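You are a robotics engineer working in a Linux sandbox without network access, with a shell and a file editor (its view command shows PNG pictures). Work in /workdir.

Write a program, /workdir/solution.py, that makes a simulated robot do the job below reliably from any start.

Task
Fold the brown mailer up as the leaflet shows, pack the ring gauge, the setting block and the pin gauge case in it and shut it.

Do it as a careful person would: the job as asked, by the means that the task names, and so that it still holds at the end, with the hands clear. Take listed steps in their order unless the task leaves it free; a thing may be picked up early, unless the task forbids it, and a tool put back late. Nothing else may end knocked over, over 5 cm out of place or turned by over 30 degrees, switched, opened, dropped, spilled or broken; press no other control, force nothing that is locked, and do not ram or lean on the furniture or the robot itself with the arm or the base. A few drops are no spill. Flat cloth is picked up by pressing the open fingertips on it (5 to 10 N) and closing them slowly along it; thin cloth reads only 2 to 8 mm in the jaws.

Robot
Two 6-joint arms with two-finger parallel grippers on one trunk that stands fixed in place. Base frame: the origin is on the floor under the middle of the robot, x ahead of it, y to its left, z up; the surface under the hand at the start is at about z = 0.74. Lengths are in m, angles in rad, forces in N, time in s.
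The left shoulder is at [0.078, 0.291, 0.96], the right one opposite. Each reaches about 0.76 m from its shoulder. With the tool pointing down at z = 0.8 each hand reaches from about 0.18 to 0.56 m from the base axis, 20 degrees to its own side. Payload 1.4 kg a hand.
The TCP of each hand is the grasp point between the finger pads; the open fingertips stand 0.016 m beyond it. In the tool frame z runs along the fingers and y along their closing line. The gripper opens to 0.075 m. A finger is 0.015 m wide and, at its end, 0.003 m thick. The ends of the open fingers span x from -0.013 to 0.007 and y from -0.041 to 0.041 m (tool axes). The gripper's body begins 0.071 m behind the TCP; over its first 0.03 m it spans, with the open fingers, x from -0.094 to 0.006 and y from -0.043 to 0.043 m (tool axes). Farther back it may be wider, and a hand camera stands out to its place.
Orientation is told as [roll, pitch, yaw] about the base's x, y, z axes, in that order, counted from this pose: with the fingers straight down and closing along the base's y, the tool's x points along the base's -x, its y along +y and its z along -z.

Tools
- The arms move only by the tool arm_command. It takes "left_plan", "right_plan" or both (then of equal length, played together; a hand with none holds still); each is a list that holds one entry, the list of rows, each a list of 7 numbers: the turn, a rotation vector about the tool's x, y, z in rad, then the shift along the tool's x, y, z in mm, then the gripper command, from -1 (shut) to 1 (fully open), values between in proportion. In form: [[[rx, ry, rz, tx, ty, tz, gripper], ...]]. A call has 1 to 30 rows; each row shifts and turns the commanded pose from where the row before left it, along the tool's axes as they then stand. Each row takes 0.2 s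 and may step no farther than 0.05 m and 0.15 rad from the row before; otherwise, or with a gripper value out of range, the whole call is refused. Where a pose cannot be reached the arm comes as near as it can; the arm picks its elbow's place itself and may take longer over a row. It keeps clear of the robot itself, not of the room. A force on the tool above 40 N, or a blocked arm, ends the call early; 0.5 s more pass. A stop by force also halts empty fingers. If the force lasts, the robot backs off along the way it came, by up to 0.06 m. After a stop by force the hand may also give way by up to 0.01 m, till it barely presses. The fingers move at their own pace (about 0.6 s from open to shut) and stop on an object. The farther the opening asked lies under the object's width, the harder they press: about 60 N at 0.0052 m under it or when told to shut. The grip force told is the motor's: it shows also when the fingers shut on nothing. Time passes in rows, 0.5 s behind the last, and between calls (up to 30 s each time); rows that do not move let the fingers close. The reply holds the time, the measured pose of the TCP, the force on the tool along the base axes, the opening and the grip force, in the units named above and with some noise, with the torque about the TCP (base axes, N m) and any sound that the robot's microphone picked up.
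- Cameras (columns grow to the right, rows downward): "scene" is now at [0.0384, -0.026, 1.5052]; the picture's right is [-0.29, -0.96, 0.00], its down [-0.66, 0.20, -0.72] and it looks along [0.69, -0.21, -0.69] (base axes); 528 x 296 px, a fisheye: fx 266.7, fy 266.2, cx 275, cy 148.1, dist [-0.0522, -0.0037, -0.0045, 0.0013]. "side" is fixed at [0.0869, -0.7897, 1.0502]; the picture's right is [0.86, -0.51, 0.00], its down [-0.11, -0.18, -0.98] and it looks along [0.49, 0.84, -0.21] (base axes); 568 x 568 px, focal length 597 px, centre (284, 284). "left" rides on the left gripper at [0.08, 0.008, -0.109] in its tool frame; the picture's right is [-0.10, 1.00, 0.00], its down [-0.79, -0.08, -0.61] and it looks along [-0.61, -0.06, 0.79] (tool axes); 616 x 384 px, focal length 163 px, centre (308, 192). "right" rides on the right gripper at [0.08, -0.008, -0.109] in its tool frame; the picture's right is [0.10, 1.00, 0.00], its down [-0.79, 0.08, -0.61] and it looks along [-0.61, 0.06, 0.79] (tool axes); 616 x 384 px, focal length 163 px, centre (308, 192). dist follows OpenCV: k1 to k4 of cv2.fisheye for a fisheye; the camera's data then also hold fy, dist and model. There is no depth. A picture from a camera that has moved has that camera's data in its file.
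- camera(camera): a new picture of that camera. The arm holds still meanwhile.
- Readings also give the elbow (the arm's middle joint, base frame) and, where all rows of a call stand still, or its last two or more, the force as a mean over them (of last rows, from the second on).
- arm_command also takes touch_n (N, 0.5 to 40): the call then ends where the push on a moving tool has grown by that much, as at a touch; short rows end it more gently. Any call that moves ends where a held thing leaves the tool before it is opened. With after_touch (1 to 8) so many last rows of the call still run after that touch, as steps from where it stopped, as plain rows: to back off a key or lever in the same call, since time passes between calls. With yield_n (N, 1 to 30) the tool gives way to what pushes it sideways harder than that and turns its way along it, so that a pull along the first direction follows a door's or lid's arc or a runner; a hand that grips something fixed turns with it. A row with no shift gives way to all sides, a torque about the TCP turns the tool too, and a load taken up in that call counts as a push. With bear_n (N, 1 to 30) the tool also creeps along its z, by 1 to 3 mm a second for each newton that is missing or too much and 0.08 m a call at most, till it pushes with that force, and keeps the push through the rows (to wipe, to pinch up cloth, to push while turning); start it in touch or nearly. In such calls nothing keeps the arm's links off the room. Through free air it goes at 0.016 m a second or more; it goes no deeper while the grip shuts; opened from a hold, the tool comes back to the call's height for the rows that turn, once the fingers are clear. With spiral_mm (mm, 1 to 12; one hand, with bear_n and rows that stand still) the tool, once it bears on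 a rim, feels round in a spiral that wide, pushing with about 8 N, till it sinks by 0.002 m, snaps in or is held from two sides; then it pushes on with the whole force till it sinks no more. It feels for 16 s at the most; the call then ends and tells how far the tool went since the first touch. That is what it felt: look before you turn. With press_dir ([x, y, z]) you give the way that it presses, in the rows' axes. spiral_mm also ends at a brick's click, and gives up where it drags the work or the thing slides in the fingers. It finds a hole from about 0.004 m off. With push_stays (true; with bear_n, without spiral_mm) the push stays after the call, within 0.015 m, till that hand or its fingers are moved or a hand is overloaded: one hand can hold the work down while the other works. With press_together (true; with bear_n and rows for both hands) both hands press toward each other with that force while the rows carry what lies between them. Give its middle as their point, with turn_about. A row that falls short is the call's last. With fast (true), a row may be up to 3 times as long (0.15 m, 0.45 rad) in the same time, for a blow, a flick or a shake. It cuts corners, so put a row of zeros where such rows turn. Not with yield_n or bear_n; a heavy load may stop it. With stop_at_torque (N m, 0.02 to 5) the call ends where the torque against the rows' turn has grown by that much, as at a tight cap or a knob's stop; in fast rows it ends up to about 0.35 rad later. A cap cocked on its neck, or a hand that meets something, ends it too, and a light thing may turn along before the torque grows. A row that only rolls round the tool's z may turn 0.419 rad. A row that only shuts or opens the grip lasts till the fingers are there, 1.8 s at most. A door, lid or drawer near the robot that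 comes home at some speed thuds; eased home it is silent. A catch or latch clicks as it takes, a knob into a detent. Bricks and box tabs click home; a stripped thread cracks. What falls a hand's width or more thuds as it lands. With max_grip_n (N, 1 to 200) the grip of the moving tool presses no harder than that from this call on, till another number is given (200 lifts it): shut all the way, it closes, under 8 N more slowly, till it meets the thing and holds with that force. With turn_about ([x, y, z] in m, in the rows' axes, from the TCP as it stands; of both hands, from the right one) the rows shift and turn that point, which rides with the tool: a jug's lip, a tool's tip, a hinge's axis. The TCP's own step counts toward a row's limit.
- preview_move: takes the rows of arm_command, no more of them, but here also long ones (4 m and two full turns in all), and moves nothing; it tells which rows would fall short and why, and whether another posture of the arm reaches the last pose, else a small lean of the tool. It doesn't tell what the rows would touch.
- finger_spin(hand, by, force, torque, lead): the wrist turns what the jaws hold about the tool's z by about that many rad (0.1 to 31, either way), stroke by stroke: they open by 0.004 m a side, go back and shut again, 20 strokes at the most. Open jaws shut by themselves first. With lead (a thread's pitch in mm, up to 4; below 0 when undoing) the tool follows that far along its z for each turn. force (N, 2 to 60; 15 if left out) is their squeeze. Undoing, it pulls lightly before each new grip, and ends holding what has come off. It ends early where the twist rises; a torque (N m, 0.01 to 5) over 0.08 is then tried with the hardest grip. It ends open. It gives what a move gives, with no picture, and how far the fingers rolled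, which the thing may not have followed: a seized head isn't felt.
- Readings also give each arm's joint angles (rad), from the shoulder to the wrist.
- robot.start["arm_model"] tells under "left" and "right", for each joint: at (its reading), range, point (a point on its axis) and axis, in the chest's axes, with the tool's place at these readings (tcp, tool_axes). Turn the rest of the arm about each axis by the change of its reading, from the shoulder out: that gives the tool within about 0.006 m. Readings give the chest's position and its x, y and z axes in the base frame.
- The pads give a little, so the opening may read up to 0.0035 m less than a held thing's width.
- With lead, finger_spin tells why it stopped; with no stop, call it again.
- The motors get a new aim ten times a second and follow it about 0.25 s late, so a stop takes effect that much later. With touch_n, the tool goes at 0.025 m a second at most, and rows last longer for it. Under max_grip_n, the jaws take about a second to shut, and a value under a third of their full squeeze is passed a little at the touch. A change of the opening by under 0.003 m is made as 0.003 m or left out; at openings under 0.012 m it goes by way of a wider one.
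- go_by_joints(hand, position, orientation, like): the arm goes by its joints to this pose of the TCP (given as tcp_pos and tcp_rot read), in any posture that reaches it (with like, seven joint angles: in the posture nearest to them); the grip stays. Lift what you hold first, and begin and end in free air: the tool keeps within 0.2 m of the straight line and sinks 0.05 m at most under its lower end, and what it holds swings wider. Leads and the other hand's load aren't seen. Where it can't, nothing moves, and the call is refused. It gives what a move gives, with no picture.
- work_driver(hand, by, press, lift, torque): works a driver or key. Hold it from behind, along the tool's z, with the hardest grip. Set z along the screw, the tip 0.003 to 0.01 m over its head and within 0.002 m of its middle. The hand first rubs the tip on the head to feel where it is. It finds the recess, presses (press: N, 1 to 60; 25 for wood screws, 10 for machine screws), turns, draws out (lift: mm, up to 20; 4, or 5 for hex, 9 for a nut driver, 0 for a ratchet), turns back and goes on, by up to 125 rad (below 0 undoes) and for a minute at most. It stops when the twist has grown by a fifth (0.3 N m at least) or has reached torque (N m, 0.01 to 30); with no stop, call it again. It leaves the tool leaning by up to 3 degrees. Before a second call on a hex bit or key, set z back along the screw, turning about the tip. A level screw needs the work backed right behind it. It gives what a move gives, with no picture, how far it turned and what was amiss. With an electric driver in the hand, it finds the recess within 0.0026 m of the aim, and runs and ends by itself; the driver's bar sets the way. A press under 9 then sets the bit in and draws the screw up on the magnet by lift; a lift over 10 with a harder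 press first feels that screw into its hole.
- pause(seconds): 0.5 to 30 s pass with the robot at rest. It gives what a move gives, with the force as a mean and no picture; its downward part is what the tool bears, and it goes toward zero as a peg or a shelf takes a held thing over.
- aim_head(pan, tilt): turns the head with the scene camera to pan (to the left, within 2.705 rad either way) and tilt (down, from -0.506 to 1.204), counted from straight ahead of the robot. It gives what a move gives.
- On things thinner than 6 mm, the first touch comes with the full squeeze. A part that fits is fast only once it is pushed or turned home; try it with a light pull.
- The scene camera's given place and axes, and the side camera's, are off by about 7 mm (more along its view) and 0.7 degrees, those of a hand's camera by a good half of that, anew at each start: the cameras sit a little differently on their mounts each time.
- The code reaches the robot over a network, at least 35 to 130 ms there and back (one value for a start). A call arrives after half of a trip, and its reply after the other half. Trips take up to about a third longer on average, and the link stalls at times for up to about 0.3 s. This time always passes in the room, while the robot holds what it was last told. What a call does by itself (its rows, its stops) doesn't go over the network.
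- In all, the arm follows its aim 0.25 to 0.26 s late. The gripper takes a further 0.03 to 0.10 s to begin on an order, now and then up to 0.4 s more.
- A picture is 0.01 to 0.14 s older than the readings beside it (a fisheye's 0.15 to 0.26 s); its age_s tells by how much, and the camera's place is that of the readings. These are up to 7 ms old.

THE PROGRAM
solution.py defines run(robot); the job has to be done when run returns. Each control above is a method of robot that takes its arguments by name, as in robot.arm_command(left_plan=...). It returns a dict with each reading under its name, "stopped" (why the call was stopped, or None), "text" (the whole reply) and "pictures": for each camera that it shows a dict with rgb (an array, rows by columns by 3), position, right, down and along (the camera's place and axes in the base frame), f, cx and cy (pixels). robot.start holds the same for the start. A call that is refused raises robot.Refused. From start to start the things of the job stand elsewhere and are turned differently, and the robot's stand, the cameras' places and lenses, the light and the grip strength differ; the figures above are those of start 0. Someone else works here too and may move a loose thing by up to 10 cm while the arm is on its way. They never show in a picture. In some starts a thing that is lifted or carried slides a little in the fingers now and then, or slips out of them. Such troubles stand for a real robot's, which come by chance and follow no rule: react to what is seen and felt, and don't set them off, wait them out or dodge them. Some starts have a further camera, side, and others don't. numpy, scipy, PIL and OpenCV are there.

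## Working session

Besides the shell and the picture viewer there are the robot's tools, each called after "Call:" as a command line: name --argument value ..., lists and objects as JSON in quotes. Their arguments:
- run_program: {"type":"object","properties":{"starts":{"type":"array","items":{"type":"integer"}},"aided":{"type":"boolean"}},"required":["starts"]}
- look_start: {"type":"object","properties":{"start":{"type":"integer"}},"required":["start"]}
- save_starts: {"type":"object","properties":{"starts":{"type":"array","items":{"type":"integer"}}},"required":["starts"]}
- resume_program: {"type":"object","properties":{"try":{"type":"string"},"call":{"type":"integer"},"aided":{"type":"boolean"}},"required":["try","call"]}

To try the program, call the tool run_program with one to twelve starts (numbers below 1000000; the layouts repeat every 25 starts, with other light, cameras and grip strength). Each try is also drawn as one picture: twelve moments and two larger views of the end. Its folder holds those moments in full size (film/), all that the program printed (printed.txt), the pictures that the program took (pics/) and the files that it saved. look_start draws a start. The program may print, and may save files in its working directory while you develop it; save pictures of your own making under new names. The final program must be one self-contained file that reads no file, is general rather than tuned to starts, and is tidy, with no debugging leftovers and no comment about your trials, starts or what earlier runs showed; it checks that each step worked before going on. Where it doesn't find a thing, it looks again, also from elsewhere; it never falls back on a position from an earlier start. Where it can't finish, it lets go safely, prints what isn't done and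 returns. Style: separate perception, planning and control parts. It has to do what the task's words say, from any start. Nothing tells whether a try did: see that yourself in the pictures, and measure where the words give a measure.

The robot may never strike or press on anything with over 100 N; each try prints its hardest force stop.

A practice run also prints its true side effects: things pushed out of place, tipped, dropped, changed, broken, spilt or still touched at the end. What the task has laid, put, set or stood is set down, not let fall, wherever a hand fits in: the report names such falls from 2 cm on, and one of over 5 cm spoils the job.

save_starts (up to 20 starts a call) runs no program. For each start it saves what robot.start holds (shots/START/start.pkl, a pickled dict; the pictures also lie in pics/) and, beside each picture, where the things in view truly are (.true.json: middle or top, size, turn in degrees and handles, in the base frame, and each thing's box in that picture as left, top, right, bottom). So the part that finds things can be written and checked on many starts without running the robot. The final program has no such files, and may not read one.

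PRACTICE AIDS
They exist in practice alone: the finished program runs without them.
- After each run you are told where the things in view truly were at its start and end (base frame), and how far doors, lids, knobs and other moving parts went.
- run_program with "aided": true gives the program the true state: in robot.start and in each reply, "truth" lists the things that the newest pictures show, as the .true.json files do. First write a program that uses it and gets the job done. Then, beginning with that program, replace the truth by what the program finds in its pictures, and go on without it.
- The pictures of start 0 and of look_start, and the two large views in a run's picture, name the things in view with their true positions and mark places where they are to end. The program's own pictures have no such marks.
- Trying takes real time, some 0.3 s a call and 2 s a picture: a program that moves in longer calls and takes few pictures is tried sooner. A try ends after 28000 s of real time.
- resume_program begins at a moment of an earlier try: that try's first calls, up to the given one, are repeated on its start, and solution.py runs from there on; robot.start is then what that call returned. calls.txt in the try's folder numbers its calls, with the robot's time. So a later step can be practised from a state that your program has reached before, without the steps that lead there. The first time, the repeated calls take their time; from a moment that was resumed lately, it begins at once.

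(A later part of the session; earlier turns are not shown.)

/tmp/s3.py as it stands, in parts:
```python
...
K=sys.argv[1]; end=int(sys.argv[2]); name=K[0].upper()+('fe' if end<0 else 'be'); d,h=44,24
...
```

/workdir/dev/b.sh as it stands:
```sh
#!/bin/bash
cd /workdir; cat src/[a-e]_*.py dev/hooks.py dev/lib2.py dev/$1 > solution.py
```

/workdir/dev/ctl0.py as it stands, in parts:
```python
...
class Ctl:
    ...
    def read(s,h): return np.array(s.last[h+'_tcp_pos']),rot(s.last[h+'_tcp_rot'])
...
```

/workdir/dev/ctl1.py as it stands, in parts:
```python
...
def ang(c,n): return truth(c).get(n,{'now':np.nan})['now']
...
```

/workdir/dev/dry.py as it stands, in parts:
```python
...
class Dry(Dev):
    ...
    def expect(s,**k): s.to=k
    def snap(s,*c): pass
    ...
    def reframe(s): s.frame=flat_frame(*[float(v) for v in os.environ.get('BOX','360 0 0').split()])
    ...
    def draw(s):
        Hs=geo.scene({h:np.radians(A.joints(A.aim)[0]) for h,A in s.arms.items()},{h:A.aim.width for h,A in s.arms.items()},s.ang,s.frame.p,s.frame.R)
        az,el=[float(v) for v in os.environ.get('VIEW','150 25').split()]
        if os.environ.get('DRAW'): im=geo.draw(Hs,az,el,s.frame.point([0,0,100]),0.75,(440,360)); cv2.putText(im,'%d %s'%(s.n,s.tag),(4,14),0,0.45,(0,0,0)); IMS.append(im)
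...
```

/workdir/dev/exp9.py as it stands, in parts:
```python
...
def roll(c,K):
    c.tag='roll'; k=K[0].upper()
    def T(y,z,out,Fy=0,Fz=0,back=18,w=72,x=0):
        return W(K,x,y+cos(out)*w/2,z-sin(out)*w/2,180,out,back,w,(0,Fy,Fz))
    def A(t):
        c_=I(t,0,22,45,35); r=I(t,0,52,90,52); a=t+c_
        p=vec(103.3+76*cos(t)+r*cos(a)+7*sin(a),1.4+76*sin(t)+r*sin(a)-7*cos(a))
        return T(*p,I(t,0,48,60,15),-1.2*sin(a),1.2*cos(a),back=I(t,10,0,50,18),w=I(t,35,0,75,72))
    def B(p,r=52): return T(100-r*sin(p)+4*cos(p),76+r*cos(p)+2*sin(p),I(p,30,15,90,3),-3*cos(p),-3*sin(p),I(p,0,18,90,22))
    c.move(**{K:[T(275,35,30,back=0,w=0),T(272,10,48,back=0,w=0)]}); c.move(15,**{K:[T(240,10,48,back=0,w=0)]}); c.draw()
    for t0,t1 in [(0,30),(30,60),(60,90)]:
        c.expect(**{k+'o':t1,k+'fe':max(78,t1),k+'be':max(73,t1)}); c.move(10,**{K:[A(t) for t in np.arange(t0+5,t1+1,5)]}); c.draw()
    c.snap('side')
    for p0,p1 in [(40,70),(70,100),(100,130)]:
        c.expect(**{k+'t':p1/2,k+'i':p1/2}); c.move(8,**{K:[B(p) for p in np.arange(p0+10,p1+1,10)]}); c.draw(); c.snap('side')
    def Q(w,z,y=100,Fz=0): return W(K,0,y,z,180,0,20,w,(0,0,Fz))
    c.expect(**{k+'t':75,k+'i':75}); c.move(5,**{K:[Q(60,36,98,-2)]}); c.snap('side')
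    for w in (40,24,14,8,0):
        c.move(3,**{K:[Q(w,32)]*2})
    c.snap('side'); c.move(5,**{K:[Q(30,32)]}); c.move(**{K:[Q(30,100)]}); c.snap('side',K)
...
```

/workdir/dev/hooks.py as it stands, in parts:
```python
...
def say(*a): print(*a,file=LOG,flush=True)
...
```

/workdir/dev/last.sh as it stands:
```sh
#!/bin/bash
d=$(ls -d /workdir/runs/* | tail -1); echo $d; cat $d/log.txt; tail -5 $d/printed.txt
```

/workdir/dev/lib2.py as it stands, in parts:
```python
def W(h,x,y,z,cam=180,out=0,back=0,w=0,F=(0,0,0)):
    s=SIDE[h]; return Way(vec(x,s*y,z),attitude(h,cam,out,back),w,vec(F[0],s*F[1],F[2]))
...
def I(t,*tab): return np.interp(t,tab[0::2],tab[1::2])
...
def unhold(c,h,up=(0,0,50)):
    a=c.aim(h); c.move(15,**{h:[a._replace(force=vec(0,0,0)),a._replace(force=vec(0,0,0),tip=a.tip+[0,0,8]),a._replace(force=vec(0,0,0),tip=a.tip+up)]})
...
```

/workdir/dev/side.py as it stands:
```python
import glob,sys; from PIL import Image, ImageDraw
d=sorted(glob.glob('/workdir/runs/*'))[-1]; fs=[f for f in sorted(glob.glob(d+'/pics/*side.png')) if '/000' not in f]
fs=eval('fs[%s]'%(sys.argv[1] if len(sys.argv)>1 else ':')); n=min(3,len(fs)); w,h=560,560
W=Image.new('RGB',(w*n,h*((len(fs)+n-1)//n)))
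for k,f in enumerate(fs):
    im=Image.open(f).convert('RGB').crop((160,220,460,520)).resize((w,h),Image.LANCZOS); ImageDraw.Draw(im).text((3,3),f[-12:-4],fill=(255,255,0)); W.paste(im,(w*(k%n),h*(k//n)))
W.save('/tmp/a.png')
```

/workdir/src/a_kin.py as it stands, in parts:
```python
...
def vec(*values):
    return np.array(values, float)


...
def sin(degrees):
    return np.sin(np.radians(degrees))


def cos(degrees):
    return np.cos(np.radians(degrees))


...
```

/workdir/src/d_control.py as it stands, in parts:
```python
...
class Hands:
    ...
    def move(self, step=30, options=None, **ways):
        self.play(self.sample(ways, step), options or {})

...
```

View /tmp/a.png

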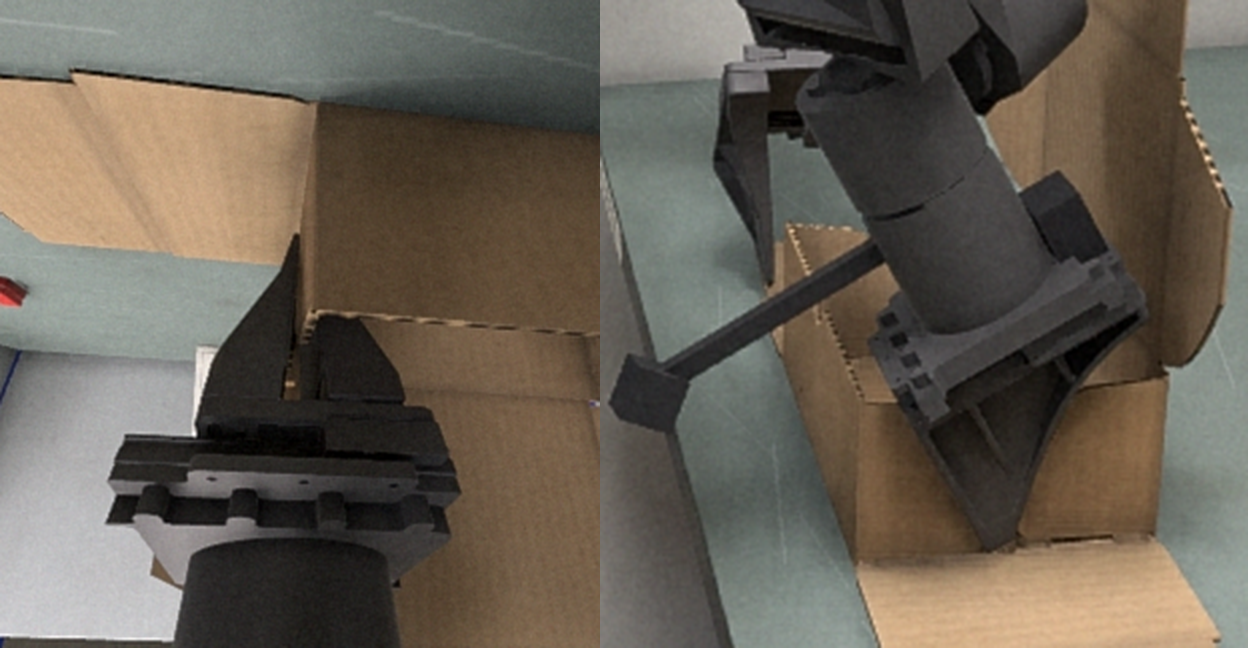

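```bash
cd /workdir/dev; cat > exp13.py <<'EOF'
def curl(c,K,top=84):
    c.tag='curl'; k=K[0].upper(); L=75; w=55; gap,Fz,Fr,Ft=7,2.5,7,2.2
    def P(th,r=L,Fz=0,Fr=0,Ft=0,dz=0):
        ln=I(th,0,8,50,23,84,20); e=vec(0,cos(th),sin(th)); n=vec(0,-sin(th),cos(th))
        p=vec(0,179,dz)+r*e+vec(0,-cos(ln),sin(ln))*w/2
        return W(K,*p,180,ln,0,w,n*Ft-e*Fr-vec(0,0,Fz))
    c.move(**{K:[P(0,L+gap,dz=50),P(0,L+gap,dz=8)]})
    c.move(5,**{K:[P(0,L+gap),P(0,L+gap,Fz)]+[P(0,L+gap*(1-k),Fz,9*k) for k in np.linspace(0,1,6)[1:]]+[P(0,L,Fz,9)]*2+[P(0,L,1,Fr)]*2})
    c.expect(**{k+'t':top/2,k+'i':top/2}); c.move(8,**{K:[P(0,L,0,Fr)]+[P(t,L,0,I(t,25,Fr,50,5,84,3),I(t,0,0,20,Ft)) for t in np.arange(4,top+1,4)]}); c.draw()
    c.expect(**{k+'t':22,k+'i':14}); c.move(8,**{K:[P(top*0.8,L,0,2,1),P(top*0.6,L,0,1,0),P(top*0.4,L,0,0,0),P(top*0.4,L+20)]})
def roll(c,K):
    c.tag='roll'; k=K[0].upper()
    def T(y,z,out,Fy=0,Fz=0,back=18,w=72,x=-4):
        return W(K,x,y+cos(out)*w/2,z-sin(out)*w/2,180,out,back,w,(0,Fy,Fz))
    def A(t):
        c_=I(t,0,32,45,45); r=52; a=t+c_
        p=vec(103.3+76*cos(t)+r*cos(a)+7*sin(a),1.4+76*sin(t)+r*sin(a)-7*cos(a))
        return T(*p,I(t,0,45,50,15),-1.2*sin(a),1.2*cos(a),back=I(t,10,0,50,28),w=I(t,35,0,75,72))
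    def B(p,r=52): return T(100-r*sin(p)+4*cos(p),76+r*cos(p)+2*sin(p),I(p,30,15,90,3),-3*cos(p),-3*sin(p),28)
    c.move(**{K:[T(280,45,30,back=0,w=0),T(272,20,45,back=0,w=0)]}); c.move(15,**{K:[T(240,20,45,back=0,w=0)]}); c.draw()
    for t0,t1 in [(0,45),(45,90)]:
        c.expect(**{k+'o':t1}); c.move(10,**{K:[A(t) for t in np.arange(t0+5,t1+1,5)]}); c.draw()
    for p0,p1 in [(50,90),(90,130)]:
        c.expect(**{k+'t':p1/2,k+'i':p1/2}); c.move(8,**{K:[B(p) for p in np.arange(p0+10,p1+1,10)]}); c.draw()
    def Q(w,z,y=100,Fz=0): return W(K,0,y,z,180,0,28,w,(0,0,Fz))
    c.expect(**{k+'t':75,k+'i':75}); c.move(5,**{K:[Q(64,30,94)]})
    for w in (40,24,14,10,0):
        c.move(3,**{K:[Q(w,22)]*2})
    c.snap('side',K); c.move(5,**{K:[Q(20,22)]}); c.move(5,**{K:[Q(40,22)]}); c.snap('side',K)
def experiment(c):
    c.reframe(); c.guard=25; K,H='left','right'
    if os.environ.get('DRY'): c.ang.update(F=90,B=86,Lw=22,Rbe=90,Rfe=90,Lbe=94,Lfe=97); c.move(left=[W(K,-15,185,8,90,42,0,60)],right=[W(H,3,98,10,180,0,28)]); say('----')
    unhold(c,K); c.reframe()
    curl(c,K); roll(c,K)
EOF
./b.sh exp13.py; BOX="369 4 -1" python3 dry.py 2>&1 | tail -32 | sed 's/R[fb]e r[^;]*;\?//g' | cut -c1-220
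```

```text
1  [17]:  
----
3 curl [18]: Lw l 5@10(-92 -51 -55)
5 curl [22]: Lw l -1@21(-52 -43 -42);  
6 curl [12]: Lw l -1@0(-49 -40 -38);  
9 roll [19]: Li l 1@18(7 -11 -14);  
10 roll [13]: Li l -1@1(5 -22 -12);  
11 roll [7]:  
12 roll [8]: Lw l 2@7(-92 54 -55);  
13 roll [3]: Lw l -1@2(-92 55 -55);  
14 roll [5]: Li l -1@3(1 -20 -12); Lw l -1@0(-92 52 -55)
15 roll [4]: Lfe l 3@2(-13 -12 -12); Lbe l 7@2(-23 -12 -12); Li l -1@2(-18 -12 -19); Lw l 1@0(-92 40 -55)
16 roll [3]: Lfe l -1@1(-12 -7 -15); Lbe l 2@1(-23 -7 -12); Lo l 2@1(-37 7 -24); Lt l 2@1(-37 7 -24); Li l -1@1(-24 -11 -18); Lw l 4@0(-92 32 -55)
17 roll [2]: Lfe l -1@0(0 -5 -29); Lbe l -0@0(-23 -5 -12); Lo l 0@0(-37 5 -24); Lt l 0@0(-37 5 -24); Li l -1@0(0 -15 -22); Lw l 6@0(-92 28 -55)
18 roll [3]: Lfe l -1@1(7 -4 -40); Lbe l -1@1(-30 -4 -12); Lo l -1@0(7 3 -22); Lt l -1@1(-38 0 -24); Li l -1@0(-3 -14 -24); Lw l 7@0(-94 43 -71)
19 roll [2]: Lfe l -1@0(0 -5 -29); Lbe l -0@0(-23 -5 -12); Lo l 0@0(-37 5 -24); Lt l 0@0(-37 5 -24); Li l -1@0(0 -15 -22); Lw l 4@1(-92 33 -55)
20 roll [2]: Lfe l 6@0(-13 -15 -12); Li l -1@0(-8 -15 -18); Lw l 0@1(-92 43 -55)
```

```bash
cd /workdir/dev; python3 - <<'EOF'
s=open('exp13.py').read()
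s=s.replace("p=vec(0,179,dz)+r*e","p=vec(-12,179,dz+7*sin(22))+r*e").replace("return W(K,*p,180,ln,0,w,n*Ft","return W(K,*p,180,ln,22,w,n*Ft").replace("L=75; w=55","L=75; w=45")
s=s.replace("w=72,x=-4","w=72,x=-10").replace("return W(K,0,y,z,180,0,28,w","return W(K,-4,y,z,180,0,28,w")
open('exp13.py','w').write(s)
EOF
./b.sh exp13.py; BOX="369 4 -1" python3 dry.py 2>&1 | tail -32 | sed 's/R[fb]e r[^;]*;\?//g' | grep -v "^[0-9]* roll.*Li" | cut -c1-220
```

```text
1  [17]:  
----
5 curl [22]:  
6 curl [12]:  
11 roll [7]:  
12 roll [8]:  
13 roll [3]: Lw l 2@2(-92 55 -55);  
```

Call:
resume_program --try "051_start2" --call 121 --aided true

```text
start 2: the program ran to its end; ended at 366 s after 23 calls; force stops 0; side effects: mailer is still touched; mailer right front ear is still touched; mailer right back ear is still touched; picture: runs/052_start2/film.png
truly, at the start (base frame, m): brown mailer middle [0.389, 0.031, 0.741], turned -88.0 degrees; ring gauge middle [0.727, 0.368, 0.748], turned -105.0 degrees; brown mailer inside top [0.393, 0.031, 0.743], turned -88.0 degrees; setting block middle [0.535, 0.274, 0.748], turned 149.0 degrees; pin gauge case middle [0.511, -0.377, 0.748], turned -105.0 degrees; brown mailer right front ear middle [0.297, -0.1, 0.741], turned to -0.0 degrees (shut 90.0, open 0.0); brown mailer front wall middle [0.292, 0.027, 0.741], turned to 0.0 degrees (shut 90.0, open 0.0); brown mailer right outer wall middle [0.394, -0.109, 0.741], turned to -0.0 degrees (shut 90.0, open 0.0); brown mailer right wall top middle [0.396, -0.149, 0.741], turned to 0.0 degrees (shut 90.0, open 0.0); brown mailer right inner wall middle [0.397, -0.188, 0.741], turned to 0.0 degrees (shut 90.0, open 0.0); brown mailer right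 back ear middle [0.491, -0.093, 0.741], turned to 0.0 degrees (shut 90.0, open 0.0); brown mailer left front ear middle [0.288, 0.155, 0.741], turned to -0.0 degrees (shut 90.0, open 0.0); brown mailer back wall middle [0.488, 0.034, 0.741], turned to -0.0 degrees (shut 90.0, open 0.0); brown mailer left inner wall middle [0.382, 0.25, 0.741], turned to 0.0 degrees (shut 90.0, open 0.0); brown mailer left outer wall middle [0.385, 0.171, 0.741], turned to 0.0 degrees (shut 90.0, open 0.0); brown mailer left wall top middle [0.383, 0.211, 0.741], turned to 0.0 degrees (shut 90.0, open 0.0)
truly, at the end (base frame, m): brown mailer middle [0.37, 0.004, 0.741], turned -91.0 degrees; ring gauge middle [0.727, 0.368, 0.748], turned -105.0 degrees; brown mailer inside top [0.374, 0.004, 0.743], turned -91.0 degrees; setting block middle [0.535, 0.274, 0.748], turned 149.0 degrees; pin gauge case middle [0.511, -0.377, 0.748], turned -105.0 degrees; brown mailer left front ear middle [0.339, 0.105, 0.776], turned to 90.3 degrees (shut 90.0, open 0.0); brown mailer right front ear middle [0.335, -0.095, 0.776], turned to 90.5 degrees (shut 90.0, open 0.0); brown mailer right outer wall middle [0.367, -0.136, 0.742], turned to 0.0 degrees (shut 90.0, open 0.0); brown mailer right back ear middle [0.403, -0.096, 0.778], turned to 90.6 degrees (shut 90.0, open 0.0); brown mailer left back ear middle [0.407, 0.103, 0.778], turned to 90.3 degrees (shut 90.0, open 0.0); brown mailer left outer wall middle [0.373, 0.144, 0.742], turned to 0.2 degrees (shut 90.0, open 0.0); brown mailer right wall top middle [0.366, -0.176, 0.742], turned to 0.9 degrees (shut 90.0, open 0.0); brown mailer left wall top middle [0.373, 0.184, 0.742], turned to 0.6 degrees (shut 90.0, open 0.0); brown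 mailer front wall middle [0.31, 0.005, 0.778], turned to 92.2 degrees (shut 90.0, open 0.0); brown mailer left inner wall middle [0.374, 0.215, 0.764], turned to 37.6 degrees (shut 90.0, open 0.0); brown mailer right inner wall middle [0.365, -0.215, 0.742], turned to 0.3 degrees (shut 90.0, open 0.0)
truly, parts that move: brown mailer right front ear turns from 90 (shut) to 0 (open) degrees: -0 at the start, -5.1 to 172 on the way, 90.5 at the end; brown mailer front wall turns from 90 (shut) to 0 (open) degrees: 0 at the start, 0 to 92.2 on the way, 92.2 at the end; brown mailer right outer wall turns from 90 (shut) to 0 (open) degrees: -0 at the start, -0.1 to -0 on the way, 0 at the end; brown mailer right wall top turns from 90 (shut) to 0 (open) degrees: 0 at the start, 0 to 1.1 on the way, 0.9 at the end; brown mailer right inner wall turns from 90 (shut) to 0 (open) degrees: 0 at the start, 0 to 0.4 on the way, 0.3 at the end; brown mailer right back ear turns from 90 (shut) to 0 (open) degrees: 0 at the start, -9.8 to 172 on the way, 90.6 at the end; brown mailer left front ear turns from 90 (shut) to 0 (open) degrees: -0 at the start, -0 to 97 on the way, 90.3 at the end; brown mailer back wall turns from 90 (shut) to 0 (open) degrees: -0 at the start, -0 to 87.7 on the way, 87.7 at the end
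```

```bash
cd /workdir/dev; ./last.sh | cut -c1-200; python3 side.py
```

```text
/workdir/runs/052_start2
        box (370 4 -1) z0 t0 F=92 B=88 Lfe=97 Lbe=94 Lt=-1 Li=1 Rfe=90 Rbe=91 Rt=1 Rw=1
restored /workdir/runs/051_start2/states.pkl 121
#122 324s  | l (-17 186 58) err(3 2 3) F(-1 0 -2) w60.2
        box (370 4 -1) z0 t0 F=92 B=88 Lfe=97 Lt=-1 Li=1 Rfe=90 Rbe=91 Rt=1 Lbe=94 Lw=22
#123 328s curl | l (-12 239 14) err(-3 -1 -1) F(1 0 3) w45.1
        box (370 4 -1) z0 t0 F=92 B=88 Lfe=97 Lt=-1 Li=1 Rfe=90 Rbe=91 Rt=1 Lbe=94 Rw=1
#124 332s curl | l (-12 232 6) err(-5 2 0) F(-2 8 5) w45.6
        box (370 4 -1) z0 t0 F=92 B=88 Lfe=97 Lt=-1 Rfe=90 Rbe=91 Rt=1 Lbe=94 Rw=1
#125 336s curl | l (-12 166 85) err(-4 -2 4) F(-3 2 2) w45.1
        box (370 4 -1) z0 t0 F=92 B=88 Lfe=97 Lt=12 Li=78 Rfe=90 Rbe=91 Rt=1 Lbe=94 Lw=22
#126 340s curl | l (-12 237 62) err(2 -1 3) F(0 -1 -2) w45.1
        box (370 4 -1) z0 t0 F=92 B=88 Lfe=97 Li=32 Rfe=90 Rbe=91 Rt=1 Rw=1 Lw=22
#127 342s roll | l (-10 272 20) err(1 -1 1) F(-5 -3 2) w0.0
        box (370 4 -1) z0 t0 F=92 B=88 Lfe=97 Li=32 Rfe=90 Rbe=91 Rt=1 Rw=1
#128 343s roll | l (-10 240 20) err(0 -1 1) F(3 2 -2) w0.0
        box (370 4 -1) z0 t0 F=92 B=88 Lfe=97 Li=32 Rfe=90 Rbe=91 Rt=1 Lbe=94 Rw=1
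#129 347s roll | l (-10 173 104) err(1 -5 3) F(3 -1 0) w18.0
        box (370 4 -1) z0 t0 F=92 B=88 Lfe=97 Li=38 Rfe=90 Rbe=91 Rt=1 Lbe=94 Lw=22
#130 350s roll | l (-10 106 110) err(-1 -2 -3) F(-2 2 0) w71.7
        box (370 4 -1) z0 t0 F=92 B=88 Lfe=97 Rfe=90 Rbe=91 Rt=1 Lbe=94 Rw=1 Lw=22
#131 352s roll | l (-10 84 76) err(-9 7 -10) F(-1 2 1) w71.7
        box (370 4 -1) z0 t0 F=92 B=88 Lfe=97 Li=38 Rfe=90 Rbe=91 Rt=1 Lbe=94 Lw=22
#132 355s roll | l (-10 94 42) err(-14 16 -12) F(0 -1 2) w71.7
#133 356s roll | l (-4 94 30) err(0 1 -1) F(-2 1 0) w63.8
        box (370 4 -1) z0 t0 F=92 B=88 Lfe=97 Li=38 Rfe=90 Rbe=91 Rt=1 Lbe=94 Lw=18
#134 358s roll | l (-4 100 22) err(-1 1 -2) F(0 0 2) w40.1
#135 359s roll | l (-4 100 22) err(-2 2 -4) F(-1 -1 1) w24.1
        box (370 4 -1) z0 t0 F=92 B=88 Lfe=96 Li=38 Rfe=90 Rbe=91 Rt=1 Lbe=94 Lw=18
#136 361s roll | l (-4 100 22) err(-2 1 -4) F(-1 1 1) w14.1
        box (370 4 -1) z0 t0 F=92 B=88 Lfe=94 Li=38 Rfe=90 Rbe=91 Rt=1 Lbe=94 Lw=18
#137 362s roll | l (-4 100 22) err(-2 -1 -4) F(-1 0 1) w10.0
        box (370 4 -1) z0 t0 F=92 B=88 Lfe=93 Li=38 Rfe=90 Rbe=91 Rt=1 Lbe=94 Lw=18
#138 363s roll | l (-4 100 22) err(-1 -2 -3) F(0 -1 3) w2.0
        box (370 4 -1) z0 t0 F=92 B=88 Lfe=90 Li=38 Rfe=90 Rbe=91 Rt=1 Lbe=90 Lw=18
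#139 pic side
#140 pic left
        box (370 4 -1) z0 t0 F=92 B=88 Lfe=90 Li=38 Rfe=90 Rbe=91 Rt=1 Lbe=90
#141 365s roll | l (-4 100 22) err(-1 -2 -3) F(0 -1 1) w19.7
#142 366s roll | l (-4 100 22) err(0 -1 -3) F(0 0 0) w39.9
#143 pic side
#144 pic left
```

```bash
cd /workdir/dev; python3 - <<'EOF'
s=open('exp13.py').read()
s=s.replace("c_=I(t,0,32,45,45); r=52; a=t+c_","c_=I(t,0,36,20,45); r=I(t,70,30,90,42); a=t+c_").replace("p=vec(103.3+76*cos(t)+r*cos(a)+7*sin(a),1.4+76*sin(t)+r*sin(a)-7*cos(a))","p=vec(103.3+78*cos(t)+r*cos(a)+4*sin(a),1.4+78*sin(t)+r*sin(a)-4*cos(a))")
s=s.replace("I(t,0,45,50,15),-1.2","I(t,15,48,70,15),-1.2").replace("c.move(**{K:[T(280,45,30,back=0,w=0),T(272,20,45,back=0,w=0)]}); c.move(15,**{K:[T(240,20,45,back=0,w=0)]})","c.move(**{K:[T(280,45,30,back=0,w=0),T(268,18,48,back=0,w=0)]}); c.move(15,**{K:[T(230,16,48,back=0,w=0)]})")
s=s.replace("[(0,45),(45,90)]","[(0,30),(30,60),(60,90)]").replace("    unhold(c,K); c.reframe()\n    curl(c,K); roll(c,K)","    roll(c,K)")
open('exp13.py','w').write(s)
EOF
./b.sh exp13.py; BOX="369 4 -1" python3 dry.py 2>&1 | tail -32 | sed 's/R[fb]e r[^;]*;\?//g' | head -8 | cut -c1-220
```

```text
1  [17]:  
----
4 roll [13]:  
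5 roll [10]: Li l -1@5(-8 12 -18);  
6 roll [9]:  
7 roll [7]: Li l -1@2(3 -37 -18);  
8 roll [8]:  
9 roll [3]: Lw l 2@2(-92 55 -55);  
```

Call:
resume_program --try "052_start2" --call 126 --aided true

```text
start 2: the program ran to its end; ended at 356 s after 10 calls; force stops 1, the hardest at 44 N; side effects: mailer is still touched; mailer right front ear is still touched; mailer right back ear is still touched; mailer left inner is still touched; picture: runs/053_start2/film.png
truly, at the start (base frame, m): brown mailer middle [0.389, 0.031, 0.741], turned -88.0 degrees; ring gauge middle [0.727, 0.368, 0.748], turned -105.0 degrees; brown mailer inside top [0.393, 0.031, 0.743], turned -88.0 degrees; setting block middle [0.535, 0.274, 0.748], turned 149.0 degrees; pin gauge case middle [0.511, -0.377, 0.748], turned -105.0 degrees; brown mailer right front ear middle [0.297, -0.1, 0.741], turned to -0.0 degrees (shut 90.0, open 0.0); brown mailer front wall middle [0.292, 0.027, 0.741], turned to 0.0 degrees (shut 90.0, open 0.0); brown mailer right outer wall middle [0.394, -0.109, 0.741], turned to -0.0 degrees (shut 90.0, open 0.0); brown mailer right wall top middle [0.396, -0.149, 0.741], turned to 0.0 degrees (shut 90.0, open 0.0); brown mailer right inner wall middle [0.397, -0.188, 0.741], turned to 0.0 degrees (shut 90.0, open 0.0); brown mailer right back ear middle [0.491, -0.093, 0.741], turned to 0.0 degrees (shut 90.0, open 0.0); brown mailer left front ear middle [0.288, 0.155, 0.741], turned to -0.0 degrees (shut 90.0, open 0.0); brown mailer back wall middle [0.488, 0.034, 0.741], turned to -0.0 degrees (shut 90.0, open 0.0); brown mailer left inner wall middle [0.382, 0.25, 0.741], turned to 0.0 degrees (shut 90.0, open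 0.0); brown mailer left outer wall middle [0.385, 0.171, 0.741], turned to 0.0 degrees (shut 90.0, open 0.0); brown mailer left wall top middle [0.383, 0.211, 0.741], turned to 0.0 degrees (shut 90.0, open 0.0)
truly, at the end (base frame, m): brown mailer middle [0.373, -0.007, 0.742], turned -92.0 degrees; ring gauge middle [0.727, 0.368, 0.748], turned -105.0 degrees; brown mailer inside top [0.377, -0.007, 0.743], turned -92.0 degrees; setting block middle [0.535, 0.274, 0.748], turned 149.0 degrees; pin gauge case middle [0.511, -0.377, 0.748], turned -105.0 degrees; brown mailer right front ear middle [0.338, -0.105, 0.776], turned to 91.0 degrees (shut 90.0, open 0.0); brown mailer right outer wall middle [0.369, -0.147, 0.742], turned to 0.2 degrees (shut 90.0, open 0.0); brown mailer left inner wall middle [0.377, 0.133, 0.799], turned to 111.9 degrees (shut 90.0, open 0.0); brown mailer right back ear middle [0.406, -0.107, 0.778], turned to 91.2 degrees (shut 90.0, open 0.0); brown mailer left wall top middle [0.378, 0.162, 0.781], turned to 10.7 degrees (shut 90.0, open 0.0); brown mailer left outer wall middle [0.377, 0.128, 0.76], turned to 30.2 degrees (shut 90.0, open 0.0); brown mailer right wall top middle [0.368, -0.187, 0.742], turned to 0.9 degrees (shut 90.0, open 0.0); brown mailer left front ear middle [0.343, 0.091, 0.776], turned to 97.0 degrees (shut 90.0, open 0.0); brown mailer left back ear middle [0.411, 0.09, 0.778], turned to 94.3 degrees (shut 90.0, open 0.0); brown mailer left lid wing middle [0.436, 0.108, 0.876], turned to 26.2 degrees (shut 90.0, open 0.0); brown mailer front wall middle [0.313, -0.005, 0.778], turned to 92.0 degrees (shut 90.0, open 0.0)
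truly, parts that move: brown mailer right front ear turns from 90 (shut) to 0 (open) degrees: -0 at the start, -0 to 91.1 on the way, 91 at the end; brown mailer front wall turns from 90 (shut) to 0 (open) degrees: 0 at the start, 0 to 92.2 on the way, 92 at the end; brown mailer right outer wall turns from 90 (shut) to 0 (open) degrees: -0 at the start, -0 to 0.3 on the way, 0.2 at the end; brown mailer right wall top turns from 90 (shut) to 0 (open) degrees: 0 at the start, 0 to 0.9 on the way, 0.9 at the end; brown mailer right inner wall turns from 90 (shut) to 0 (open) degrees: 0 at the start, 0 to 0.4 on the way, 0.3 at the end; brown mailer right back ear turns from 90 (shut) to 0 (open) degrees: 0 at the start, 0 to 91.4 on the way, 91.2 at the end; brown mailer left front ear turns from 90 (shut) to 0 (open) degrees: -0 at the start, -0 to 105.9 on the way, 97 at the end; brown mailer back wall turns from 90 (shut) to 0 (open) degrees: -0 at the start, -0 to 87.7 on the way, 87.7 at the end
```

```bash
cd /workdir/dev; ./last.sh | sed 's/Rfe=9[01] //; s/Rbe=9[01] //; s/Rt=1 //; s/Rw=1//; s/box (370 4 -1) z0 t0//' | cut -c1-200; python3 side.py
```

```text
/workdir/runs/053_start2
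         F=92 B=88 Li=32 
restored /workdir/runs/052_start2/states.pkl 126
#127 342s roll | l (-10 268 18) err(1 -1 1) F(-4 -2 1) w0.0
#128 343s roll | l (-10 230 16) err(0 -1 1) F(4 3 -2) w0.0
         F=92 B=88 Lt=2 Li=34 
#129 346s roll | l (-10 182 68) err(1 0 0) F(3 3 -1) w0.0
        box (370 4 -1) z1 t0 F=92 Lfe=97 Lo=26 Lt=7 Li=53 Lbe=94 Lw=22
#130 349s roll | l (-10 159 91) err(1 20 -6) F(0 7 -3) w44.5
        box (371 3 -2) z1 t0 F=92 Lfe=97 Lo=41 Lt=8 Li=55 Lbe=94 Lw=26
#131 351s roll | l (-10 111 103) err(1 63 -11) F(-3 16 4) w70.7
        box (373 -5 -2) z0 t0 F=92 Lfe=97 Lo=43 Lt=9 Li=59 Lw=42
#132 353s roll | l (-10 84 76) err(-5 52 4) F(-4 10 14) w70.9
        box (372 -7 -2) z0 t0 F=92 Lfe=106 Lo=42 Lt=13 Li=109 Lbe=97 Lw=26
#133 355s roll | l (-16 150 82) err(0 0 0) F(-1 2 3) w71.9
   !! stopped in row 8 (left hand): the force on the tool passed its limit at 44 N (the readings are from after the stop); the commanded pose is now the measured one ['stops so far: 1, the hardest at 
        box (373 -7 -2) z1 t0 F=92 Lfe=98 Lo=31 Lt=11 Li=110 Lbe=95 Lw=26
TROUBLE a move fell short: stopped in row 8 (left hand): the force on the tool passed its limit at 44 N (the readings are from after the stop); the commanded pose is now the measured one
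#134 pic left
        box (373 -7 -2) z1 t0 F=92 Lfe=97 Lo=31 Lt=11 Li=110 Lbe=94 Lw=26
#135 pic right
        box (373 -7 -2) z1 t0 F=92 Lfe=97 Lo=31 Lt=11 Li=111 Lbe=94 Lw=26
#136 pic side
        box (373 -7 -2) z1 t0 F=92 Lfe=97 Lo=30 Lt=11 Li=112 Lbe=94 Lw=26
```

```bash
cd /workdir/dev; sed -n 36,52p geo.py; cat > exp14.py <<'EOF'
def experiment(c):
    c.reframe(); c.guard=25; K,H='left','right'
    if os.environ.get('DRY'): c.ang.update(F=90,B=88,Lw=22,Rbe=90,Rfe=90,Lbe=94,Lfe=97); c.move(left=[W(K,-15,185,8,90,42,0,60)],right=[W(H,3,98,10,180,0,28)]); say('----')
    unhold(c,K); c.reframe(); c.tag='wing'
    def P(x,y=135,z=105,F=0): return W(K,x,y,z,100,30,45,0,(F,0,0))
    c.move(left=[P(0,160),P(20)])
    for x in (70,90,110):
        c.move(8,left=[P(x,F=3)]); c.snap(K); c.move(10,left=[P(30)]); c.snap(K)
    c.tag='lid'
    for x in (90,110,130):
        c.move(left=[P(20,60,140)]); c.move(8,left=[P(x,60,140,F=3)]); c.snap(K); c.move(10,left=[P(30,60,140)]); c.snap(K)
    c.snap('side')
EOF
./b.sh exp14.py; BOX="369 4 -1" python3 dry.py 2>&1 | tail -32 | sed 's/R[fb]e r[^;]*;\?//g' | cut -c1-220
```

```text
def panels():
    T={'base':(None,None,None,[(-61.5,-103.3),(61.5,-103.3),(61.5,103.3),(-61.5,103.3)]),
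       'F':('base',(-61.5,0),(0,1),[(-61.5,-100),(-61.5,100),(-134.5,100),(-134.5,-100)]),
       'B':('base',(61.5,0),(0,-1),[(61.5,-100),(134.6,-100),(134.6,100),(61.5,100)]),
       'Lid':('B',(134.6,0),(0,-1),[(134.6,-92),(253.5,-92),(253.5,92),(134.6,92)]),
       'T':('Lid',(253.5,0),(0,-1),[(253.5,-88),(303,-88),(316,-83),(321,-70),(321,70),(316,83),(303,88),(253.5,88)])}
    for k,s in (('L',1),('R',-1)):
        m=lambda P,sx=1:[(x*sx,y*s) for x,y in P]; ear=[(63.5,100),(132,100),(131.5,136),(117,159.5),(67,159.5),(63.5,156)]
        T[k+'fe']=('F',(0,100*s),(s,0),m(ear,-1)); T[k+'be']=('B',(0,100*s),(s,0),m(ear))
        T[k+'o']=('base',(0,103.3*s),(s,0),m([(-63,103.3),(63,103.3),(63,176.3),(-63,176.3)]))
        T[k+'t']=(k+'o',(0,176.3*s),(s,0),m([(-60,176.3),(60,176.3),(60,183.1),(-60,183.1)]))
        T[k+'i']=(k+'t',(0,183.1*s),(s,0),m([(-59.5,183.1),(59.5,183.1),(55.5,254),(-55.5,254)]))
        T[k+'w']=('Lid',(0,92*s),(s,0),m([(136.5,92),(246,92),(223,157.5),(189,157.5),(165,142),(148,124),(140,111),(136.5,100)]))
    return T
PAN=panels()
def frames(ang):
    Fr={'base':(np.eye(3),np.zeros(3))}
1  [17]:  
----
4 wing [7]: Lw l -1@6(-16 1 -18)
5 wing [4]: Lw l -1@0(0 9 -18)
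6 wing [8]: Lw l -1@5(-35 11 -34)
7 wing [6]: Lw l -1@0(-6 -10 -22)
8 wing [10]: Lid l -1@9(-82 -8 -49); T l -1@9(-89 -5 -53); Lw l -1@7(-49 0 -45)
9 wing [8]: Lid l 3@0(-82 2 -49); T l 2@0(-92 8 -55); Lw l -1@2(-6 -10 -22)
11 lid [9]: Lid l -1@8(-11 0 -18); T l -1@8(-55 11 -35); Lw l 2@8(7 15 -33)
12 lid [6]: Lid l -1@0(-23 7 -12); T l 4@0(-39 9 -24)
14 lid [12]: Lid l -1@11(0 -14 -31); T l -1@11(-89 16 -71); Lw l -1@9(7 17 -38)
15 lid [9]: Lid l -1@0(-41 -11 -27); T l -1@1(-37 12 -36); Lw l -1@0(7 16 -48)
17 lid [14]: Lid l -1@8(7 2 -18); T l -1@13(-67 8 -88); Lw l -1@9(7 16 -44)
18 lid [11]: Lid l -1@2(-15 -11 -25); T l -1@3(-55 20 -48); Lw l -1@1(7 9 -55)
```

```bash
cd /workdir/dev; sed -i 's/def P(x,y=135,z=105,F=0): return W(K,x,y,z,100,30,45,0,(F,0,0))/def P(x,y=142,z=125,F=0): return W(K,x,y,z,180,10,58,0,(F,0,0))/; s/P(0,160),P(20)/P(0,170),P(20)/' exp14.py; ./b.sh exp14.py; BOX="369 4 -1" python3 dry.py 2>&1 | tail -32 | sed 's/R[fb]e r[^;]*;\?//g' | cut -c1-120
```

```text
1  [17]:  
----
4 wing [7]: Lw l -1@5(-21 0 -19)
5 wing [4]: Lw l -1@0(-27 -4 -18)
6 wing [8]: Lw l -1@3(-27 -4 -18)
7 wing [6]: Lw l -1@2(-27 -4 -18)
8 wing [10]: Lw l -1@7(4 -15 -33)
9 wing [8]: Lw l -1@4(-27 -4 -18)
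11 lid [9]: Lid l -1@7(-22 0 -15); T l -1@7(-75 -14 -46)
12 lid [6]: Lid l -1@0(-31 7 -18); T l -1@0(-39 -6 -22)
14 lid [12]: Lid l -1@9(-8 -10 -22); T l -1@9(-32 -12 -36); Lw l 2@11(-20 20 -48)
15 lid [9]: Lid l -1@1(-7 8 -18); T l -1@0(-41 -19 -47); Lw l 5@0(-26 18 -42)
17 lid [14]: Lid l -1@12(-12 -19 -55); T l -1@9(-30 -17 -38); Lw l -1@13(-9 23 -63)
18 lid [11]: Lid l -1@4(-26 -8 -20); T l -1@0(-71 -27 -88); Lw l -0@0(-13 23 -55)
```

Call:
resume_program --try "051_start2" --call 121 --aided true

```text
start 2: the program ran to its end; ended at 361 s after 30 calls; force stops 0; side effects: mailer is still touched; mailer right front ear is still touched; mailer right back ear is still touched; picture: runs/054_start2/film.png
truly, at the start (base frame, m): brown mailer middle [0.389, 0.031, 0.741], turned -88.0 degrees; ring gauge middle [0.727, 0.368, 0.748], turned -105.0 degrees; brown mailer inside top [0.393, 0.031, 0.743], turned -88.0 degrees; setting block middle [0.535, 0.274, 0.748], turned 149.0 degrees; pin gauge case middle [0.511, -0.377, 0.748], turned -105.0 degrees; brown mailer right front ear middle [0.297, -0.1, 0.741], turned to -0.0 degrees (shut 90.0, open 0.0); brown mailer front wall middle [0.292, 0.027, 0.741], turned to 0.0 degrees (shut 90.0, open 0.0); brown mailer right outer wall middle [0.394, -0.109, 0.741], turned to -0.0 degrees (shut 90.0, open 0.0); brown mailer right wall top middle [0.396, -0.149, 0.741], turned to 0.0 degrees (shut 90.0, open 0.0); brown mailer right inner wall middle [0.397, -0.188, 0.741], turned to 0.0 degrees (shut 90.0, open 0.0); brown mailer right back ear middle [0.491, -0.093, 0.741], turned to 0.0 degrees (shut 90.0, open 0.0); brown mailer left front ear middle [0.288, 0.155, 0.741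], turned to -0.0 degrees (shut 90.0, open 0.0); brown mailer back wall middle [0.488, 0.034, 0.741], turned to -0.0 degrees (shut 90.0, open 0.0); brown mailer left inner wall middle [0.382, 0.25, 0.741], turned to 0.0 degrees (shut 90.0, open 0.0); brown mailer left outer wall middle [0.385, 0.171, 0.741], turned to 0.0 degrees (shut 90.0, open 0.0); brown mailer left wall top middle [0.383, 0.211, 0.741], turned to 0.0 degrees (shut 90.0, open 0.0)
truly, at the end (base frame, m): brown mailer middle [0.375, 0.005, 0.741], turned -94.0 degrees; ring gauge middle [0.727, 0.368, 0.748], turned -105.0 degrees; brown mailer inside top [0.379, 0.005, 0.743], turned -94.0 degrees; setting block middle [0.535, 0.274, 0.748], turned 149.0 degrees; pin gauge case middle [0.511, -0.377, 0.748], turned -105.0 degrees; brown mailer right front ear middle [0.336, -0.092, 0.776], turned to 90.4 degrees (shut 90.0, open 0.0); brown mailer right outer wall middle [0.366, -0.135, 0.741], turned to 0.0 degrees (shut 90.0, open 0.0); brown mailer right back ear middle [0.404, -0.097, 0.778], turned to 90.9 degrees (shut 90.0, open 0.0); brown mailer right wall top middle [0.363, -0.175, 0.742], turned to 0.9 degrees (shut 90.0, open 0.0); brown mailer left lid wing middle [0.467, 0.119, 0.871], turned to 2.5 degrees (shut 90.0, open 0.0); brown mailer lid middle [0.46, -0.001, 0.871], turned to -17.8 degrees (shut 90.0, open 0.0); brown mailer front wall middle [0.315, 0.009, 0.778], turned to 92.1 degrees (shut 90.0, open 0.0); brown mailer left back ear middle [0.417, 0.1, 0.778], turned to 94.2 degrees (shut 90.0, open 0.0); brown mailer left front ear middle [0.349, 0.103, 0.776], turned to 96.8 degrees (shut 90.0, open 0.0); brown mailer right inner wall middle [0.361, -0.214, 0.742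], turned to 0.3 degrees (shut 90.0, open 0.0); brown mailer back wall middle [0.438, 0.001, 0.778], turned to 87.6 degrees (shut 90.0, open 0.0)
truly, parts that move: brown mailer right front ear turns from 90 (shut) to 0 (open) degrees: -0 at the start, -0 to 90.5 on the way, 90.4 at the end; brown mailer front wall turns from 90 (shut) to 0 (open) degrees: 0 at the start, 0 to 92.2 on the way, 92.1 at the end; brown mailer right outer wall turns from 90 (shut) to 0 (open) degrees: -0 at the start, -0 to -0 on the way, 0 at the end; brown mailer right wall top turns from 90 (shut) to 0 (open) degrees: 0 at the start, 0 to 0.9 on the way, 0.9 at the end; brown mailer right inner wall turns from 90 (shut) to 0 (open) degrees: 0 at the start, 0 to 0.4 on the way, 0.3 at the end; brown mailer right back ear turns from 90 (shut) to 0 (open) degrees: 0 at the start, 0 to 90.9 on the way, 90.9 at the end; brown mailer left front ear turns from 90 (shut) to 0 (open) degrees: -0 at the start, -0 to 96.9 on the way, 96.8 at the end; brown mailer back wall turns from 90 (shut) to 0 (open) degrees: -0 at the start, -0 to 87.7 on the way, 87.6 at the end
```

```bash
cd /workdir/dev; ./last.sh | sed 's/Rfe=9[01] //; s/Rbe=9[01] //; s/Rt=1 //; s/Rw=1//; s/box (370 4 -1) z0 t0//' | cut -c1-200; python3 side.py
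```

```text
/workdir/runs/054_start2
         F=92 Lfe=97 Lbe=94 Lt=-1 Li=1 Rt=1
restored /workdir/runs/051_start2/states.pkl 121
#122 324s  | l (-17 186 58) err(3 1 3) F(0 0 -2) w60.2
         F=92 Lfe=97 Lt=-1 Li=1 Lbe=94
#123 328s wing | l (20 142 125) err(2 -1 1) F(-2 3 1) w0.0
         F=92 B=88 Lfe=97 Lbe=94 Lw=22
#124 330s wing | l (70 142 125) err(10 0 10) F(-4 1 1) w0.0
         F=92 B=88 Lbe=94 Lid=-3  Lw=-13
#125 pic left
#126 332s wing | l (30 142 125) err(0 0 3) F(2 0 0) w0.0
         F=92 B=88 Lfe=97 Lbe=94 Lw=-2
#127 pic left
#128 334s wing | l (90 142 125) err(9 2 8) F(-3 1 1) w0.0
         F=92 B=88 Lbe=94 Lid=-4  Lw=-30
#129 pic left
#130 336s wing | l (30 142 125) err(1 1 3) F(2 0 -1) w0.0
         F=92 B=88 Lfe=97 Lbe=94 Lw=-4
#131 pic left
#132 339s wing | l (110 142 125) err(9 6 6) F(-5 2 0) w0.0
         F=92 B=88 Lbe=94 Lid=-3  Lw=-38
#133 pic left
#134 341s wing | l (30 142 125) err(3 4 4) F(4 -2 -1) w0.0
         F=92 B=88 Lfe=97 Lbe=94 Lw=2
#135 pic left
#136 342s lid | l (20 60 140) err(1 0 -1) F(-3 4 0) w0.0
         F=92 Lfe=97 Lbe=94 Lid=1 Lw=2
#137 345s lid | l (90 60 140) err(6 -3 8) F(-6 1 1) w0.0
        box (371 4 -2) z0 t0 F=92 B=88 Lbe=94 Lid=-20 Lw=2
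#138 pic left
#139 347s lid | l (30 60 140) err(1 1 1) F(2 -2 -1) w0.0
        box (371 4 -2) z0 t0 F=92 B=88 Lfe=97 Lbe=94 Lid=-6 Lw=2
#140 pic left
#141 348s lid | l (20 60 140) err(1 1 1) F(1 -1 -1) w0.0
#142 351s lid | l (110 60 140) err(1 -5 2) F(-5 -1 0) w0.0
        box (373 5 -3) z0 t0 F=92 B=88 Lbe=94 Lid=-30 Lw=2
#143 pic left
#144 353s lid | l (30 60 140) err(1 1 2) F(3 -1 -1) w0.0
        box (373 5 -3) z0 t0 F=92 B=88 Lfe=97 Lbe=94 Lid=-12 Lw=2
#145 pic left
#146 354s lid | l (20 60 140) err(1 1 1) F(1 -1 -1) w0.0
#147 358s lid | l (130 60 140) err(-2 -4 -2) F(-7 1 0) w0.0
        box (375 5 -4) z0 t0 F=92 B=88 Lbe=94 Lid=-40 Lw=2
#148 pic left
#149 360s lid | l (30 60 140) err(0 2 1) F(2 -3 -1) w0.0
        box (375 5 -4) z0 t0 F=92 B=88 Lfe=97 Lbe=94 Lid=-18 Lw=2
#150 pic left
#151 pic side
```

```bash
cd /workdir/dev; python3 - <<'EOF'
s=open('exp13.py').read()
s=s.replace("; say('----')\n    roll(c,K)","; say('----')\n    c.move(left=[W(K,0,160,140,180,10,40)]); curl(c,K); roll(c,K)").replace("Lw=22","Lw=2,Lid=-18").replace("x=-10)","x=-2)").replace("W(K,-4,y,z,180,0,28","W(K,2,y,z,180,0,22").replace("back=I(t,10,0,50,28)","back=I(t,0,10,50,22)").replace("-3*sin(p),28)","-3*sin(p),22)")
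open('exp13.py','w').write(s)
EOF
cat > l.sh <<'EOF'
#!/bin/bash
# compact log: only angles that changed
d=$(ls -d /workdir/runs/* | tail -${1:-1} | head -1); echo $d
python3 - $d/log.txt <<'PY'
import sys,re
last={}; out=''
for l in open(sys.argv[1]):
    l=l.rstrip()
    if l.startswith('        '):
        m=re.match(r'\s*(box \(.*?\) z-?\d+ t-?\d+)?(.*)',l); new=dict(x.split('=') for x in m.group(2).split()); new['box']=m.group(1) or last.get('box')
        ch=[(v or '') if k=='box' else k+'='+v for k,v in new.items() if last.get(k)!=v]; last.update(new)
        if ch: out+='   >> '+' '.join(ch)
    else: out+='\n'+l[:230]
print(out)
PY
tail -3 $d/printed.txt
EOF
chmod +x l.sh; ./b.sh exp13.py; BOX="375 5 -4" python3 dry.py 2>&1 | tail -32 | sed 's/R[fb]e r[^;]*;\?//g' | grep "Lw\|Lid\|beam\|ik" | cut -c1-220
```

```text
(no output)
```

Call:
resume_program --try "054_start2" --call 149 --aided true

```text
start 2: the program ran to its end; ended at 402 s after 24 calls; force stops 0; side effects: mailer right front ear is still touched; mailer right back ear is still touched; mailer left inner is still touched; picture: runs/055_start2/film.png
truly, at the start (base frame, m): brown mailer middle [0.389, 0.031, 0.741], turned -88.0 degrees; ring gauge middle [0.727, 0.368, 0.748], turned -105.0 degrees; brown mailer inside top [0.393, 0.031, 0.743], turned -88.0 degrees; setting block middle [0.535, 0.274, 0.748], turned 149.0 degrees; pin gauge case middle [0.511, -0.377, 0.748], turned -105.0 degrees; brown mailer right front ear middle [0.297, -0.1, 0.741], turned to -0.0 degrees (shut 90.0, open 0.0); brown mailer front wall middle [0.292, 0.027, 0.741], turned to 0.0 degrees (shut 90.0, open 0.0); brown mailer right outer wall middle [0.394, -0.109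, 0.741], turned to -0.0 degrees (shut 90.0, open 0.0); brown mailer right wall top middle [0.396, -0.149, 0.741], turned to 0.0 degrees (shut 90.0, open 0.0); brown mailer right inner wall middle [0.397, -0.188, 0.741], turned to 0.0 degrees (shut 90.0, open 0.0); brown mailer right back ear middle [0.491, -0.093, 0.741], turned to 0.0 degrees (shut 90.0, open 0.0); brown mailer left front ear middle [0.288, 0.155, 0.741], turned to -0.0 degrees (shut 90.0, open 0.0); brown mailer back wall middle [0.488, 0.034, 0.741], turned to -0.0 degrees (shut 90.0, open 0.0); brown mailer left inner wall middle [0.382, 0.25, 0.741], turned to 0.0 degrees (shut 90.0, open 0.0); brown mailer left outer wall middle [0.385, 0.171, 0.741], turned to 0.0 degrees (shut 90.0, open 0.0); brown mailer left wall top middle [0.383, 0.211, 0.741], turned to 0.0 degrees (shut 90.0, open 0.0)
truly, at the end (base frame, m): brown mailer middle [0.374, 0.004, 0.741], turned -93.0 degrees; ring gauge middle [0.727, 0.368, 0.748], turned -105.0 degrees; brown mailer inside top [0.378, 0.004, 0.743], turned -93.0 degrees; setting block middle [0.535, 0.274, 0.748], turned 149.0 degrees; pin gauge case middle [0.511, -0.377, 0.748], turned -105.0 degrees; brown mailer left outer wall middle [0.379, 0.108, 0.778], turned to 89.9 degrees (shut 90.0, open 0.0); brown mailer left inner wall middle [0.379, 0.093, 0.785], turned to 117.1 degrees (shut 90.0, open 0.0); brown mailer right front ear middle [0.336, -0.093, 0.776], turned to 91.7 degrees (shut 90.0, open 0.0); brown mailer left front ear middle [0.346, 0.106, 0.776], turned to 90.0 degrees (shut 90.0, open 0.0); brown mailer left wall top middle [0.379, 0.105, 0.817], turned to 46.7 degrees (shut 90.0, open 0.0); brown mailer right outer wall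 middle [0.366, -0.135, 0.742], turned to 0.3 degrees (shut 90.0, open 0.0); brown mailer right back ear middle [0.404, -0.096, 0.778], turned to 92.0 degrees (shut 90.0, open 0.0); brown mailer right wall top middle [0.364, -0.175, 0.742], turned to 0.8 degrees (shut 90.0, open 0.0); brown mailer front wall middle [0.313, 0.008, 0.778], turned to 91.2 degrees (shut 90.0, open 0.0); brown mailer back wall middle [0.437, 0.001, 0.778], turned to 87.0 degrees (shut 90.0, open 0.0); brown mailer right inner wall middle [0.362, -0.214, 0.743], turned to 0.3 degrees (shut 90.0, open 0.0)
truly, parts that move: brown mailer right front ear turns from 90 (shut) to 0 (open) degrees: -0 at the start, -0 to 91.7 on the way, 91.7 at the end; brown mailer front wall turns from 90 (shut) to 0 (open) degrees: 0 at the start, 0 to 92.2 on the way, 91.2 at the end; brown mailer right outer wall turns from 90 (shut) to 0 (open) degrees: -0 at the start, -0 to 0.3 on the way, 0.3 at the end; brown mailer right wall top turns from 90 (shut) to 0 (open) degrees: 0 at the start, 0 to 0.9 on the way, 0.8 at the end; brown mailer right inner wall turns from 90 (shut) to 0 (open) degrees: 0 at the start, 0 to 0.4 on the way, 0.3 at the end; brown mailer right back ear turns from 90 (shut) to 0 (open) degrees: 0 at the start, 0 to 92 on the way, 92 at the end; brown mailer left front ear turns from 90 (shut) to 0 (open) degrees: -0 at the start, -0 to 101.3 on the way, 90 at the end; brown mailer back wall turns from 90 (shut) to 0 (open) degrees: -0 at the start, -0 to 87.7 on the way, 87 at the end
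```

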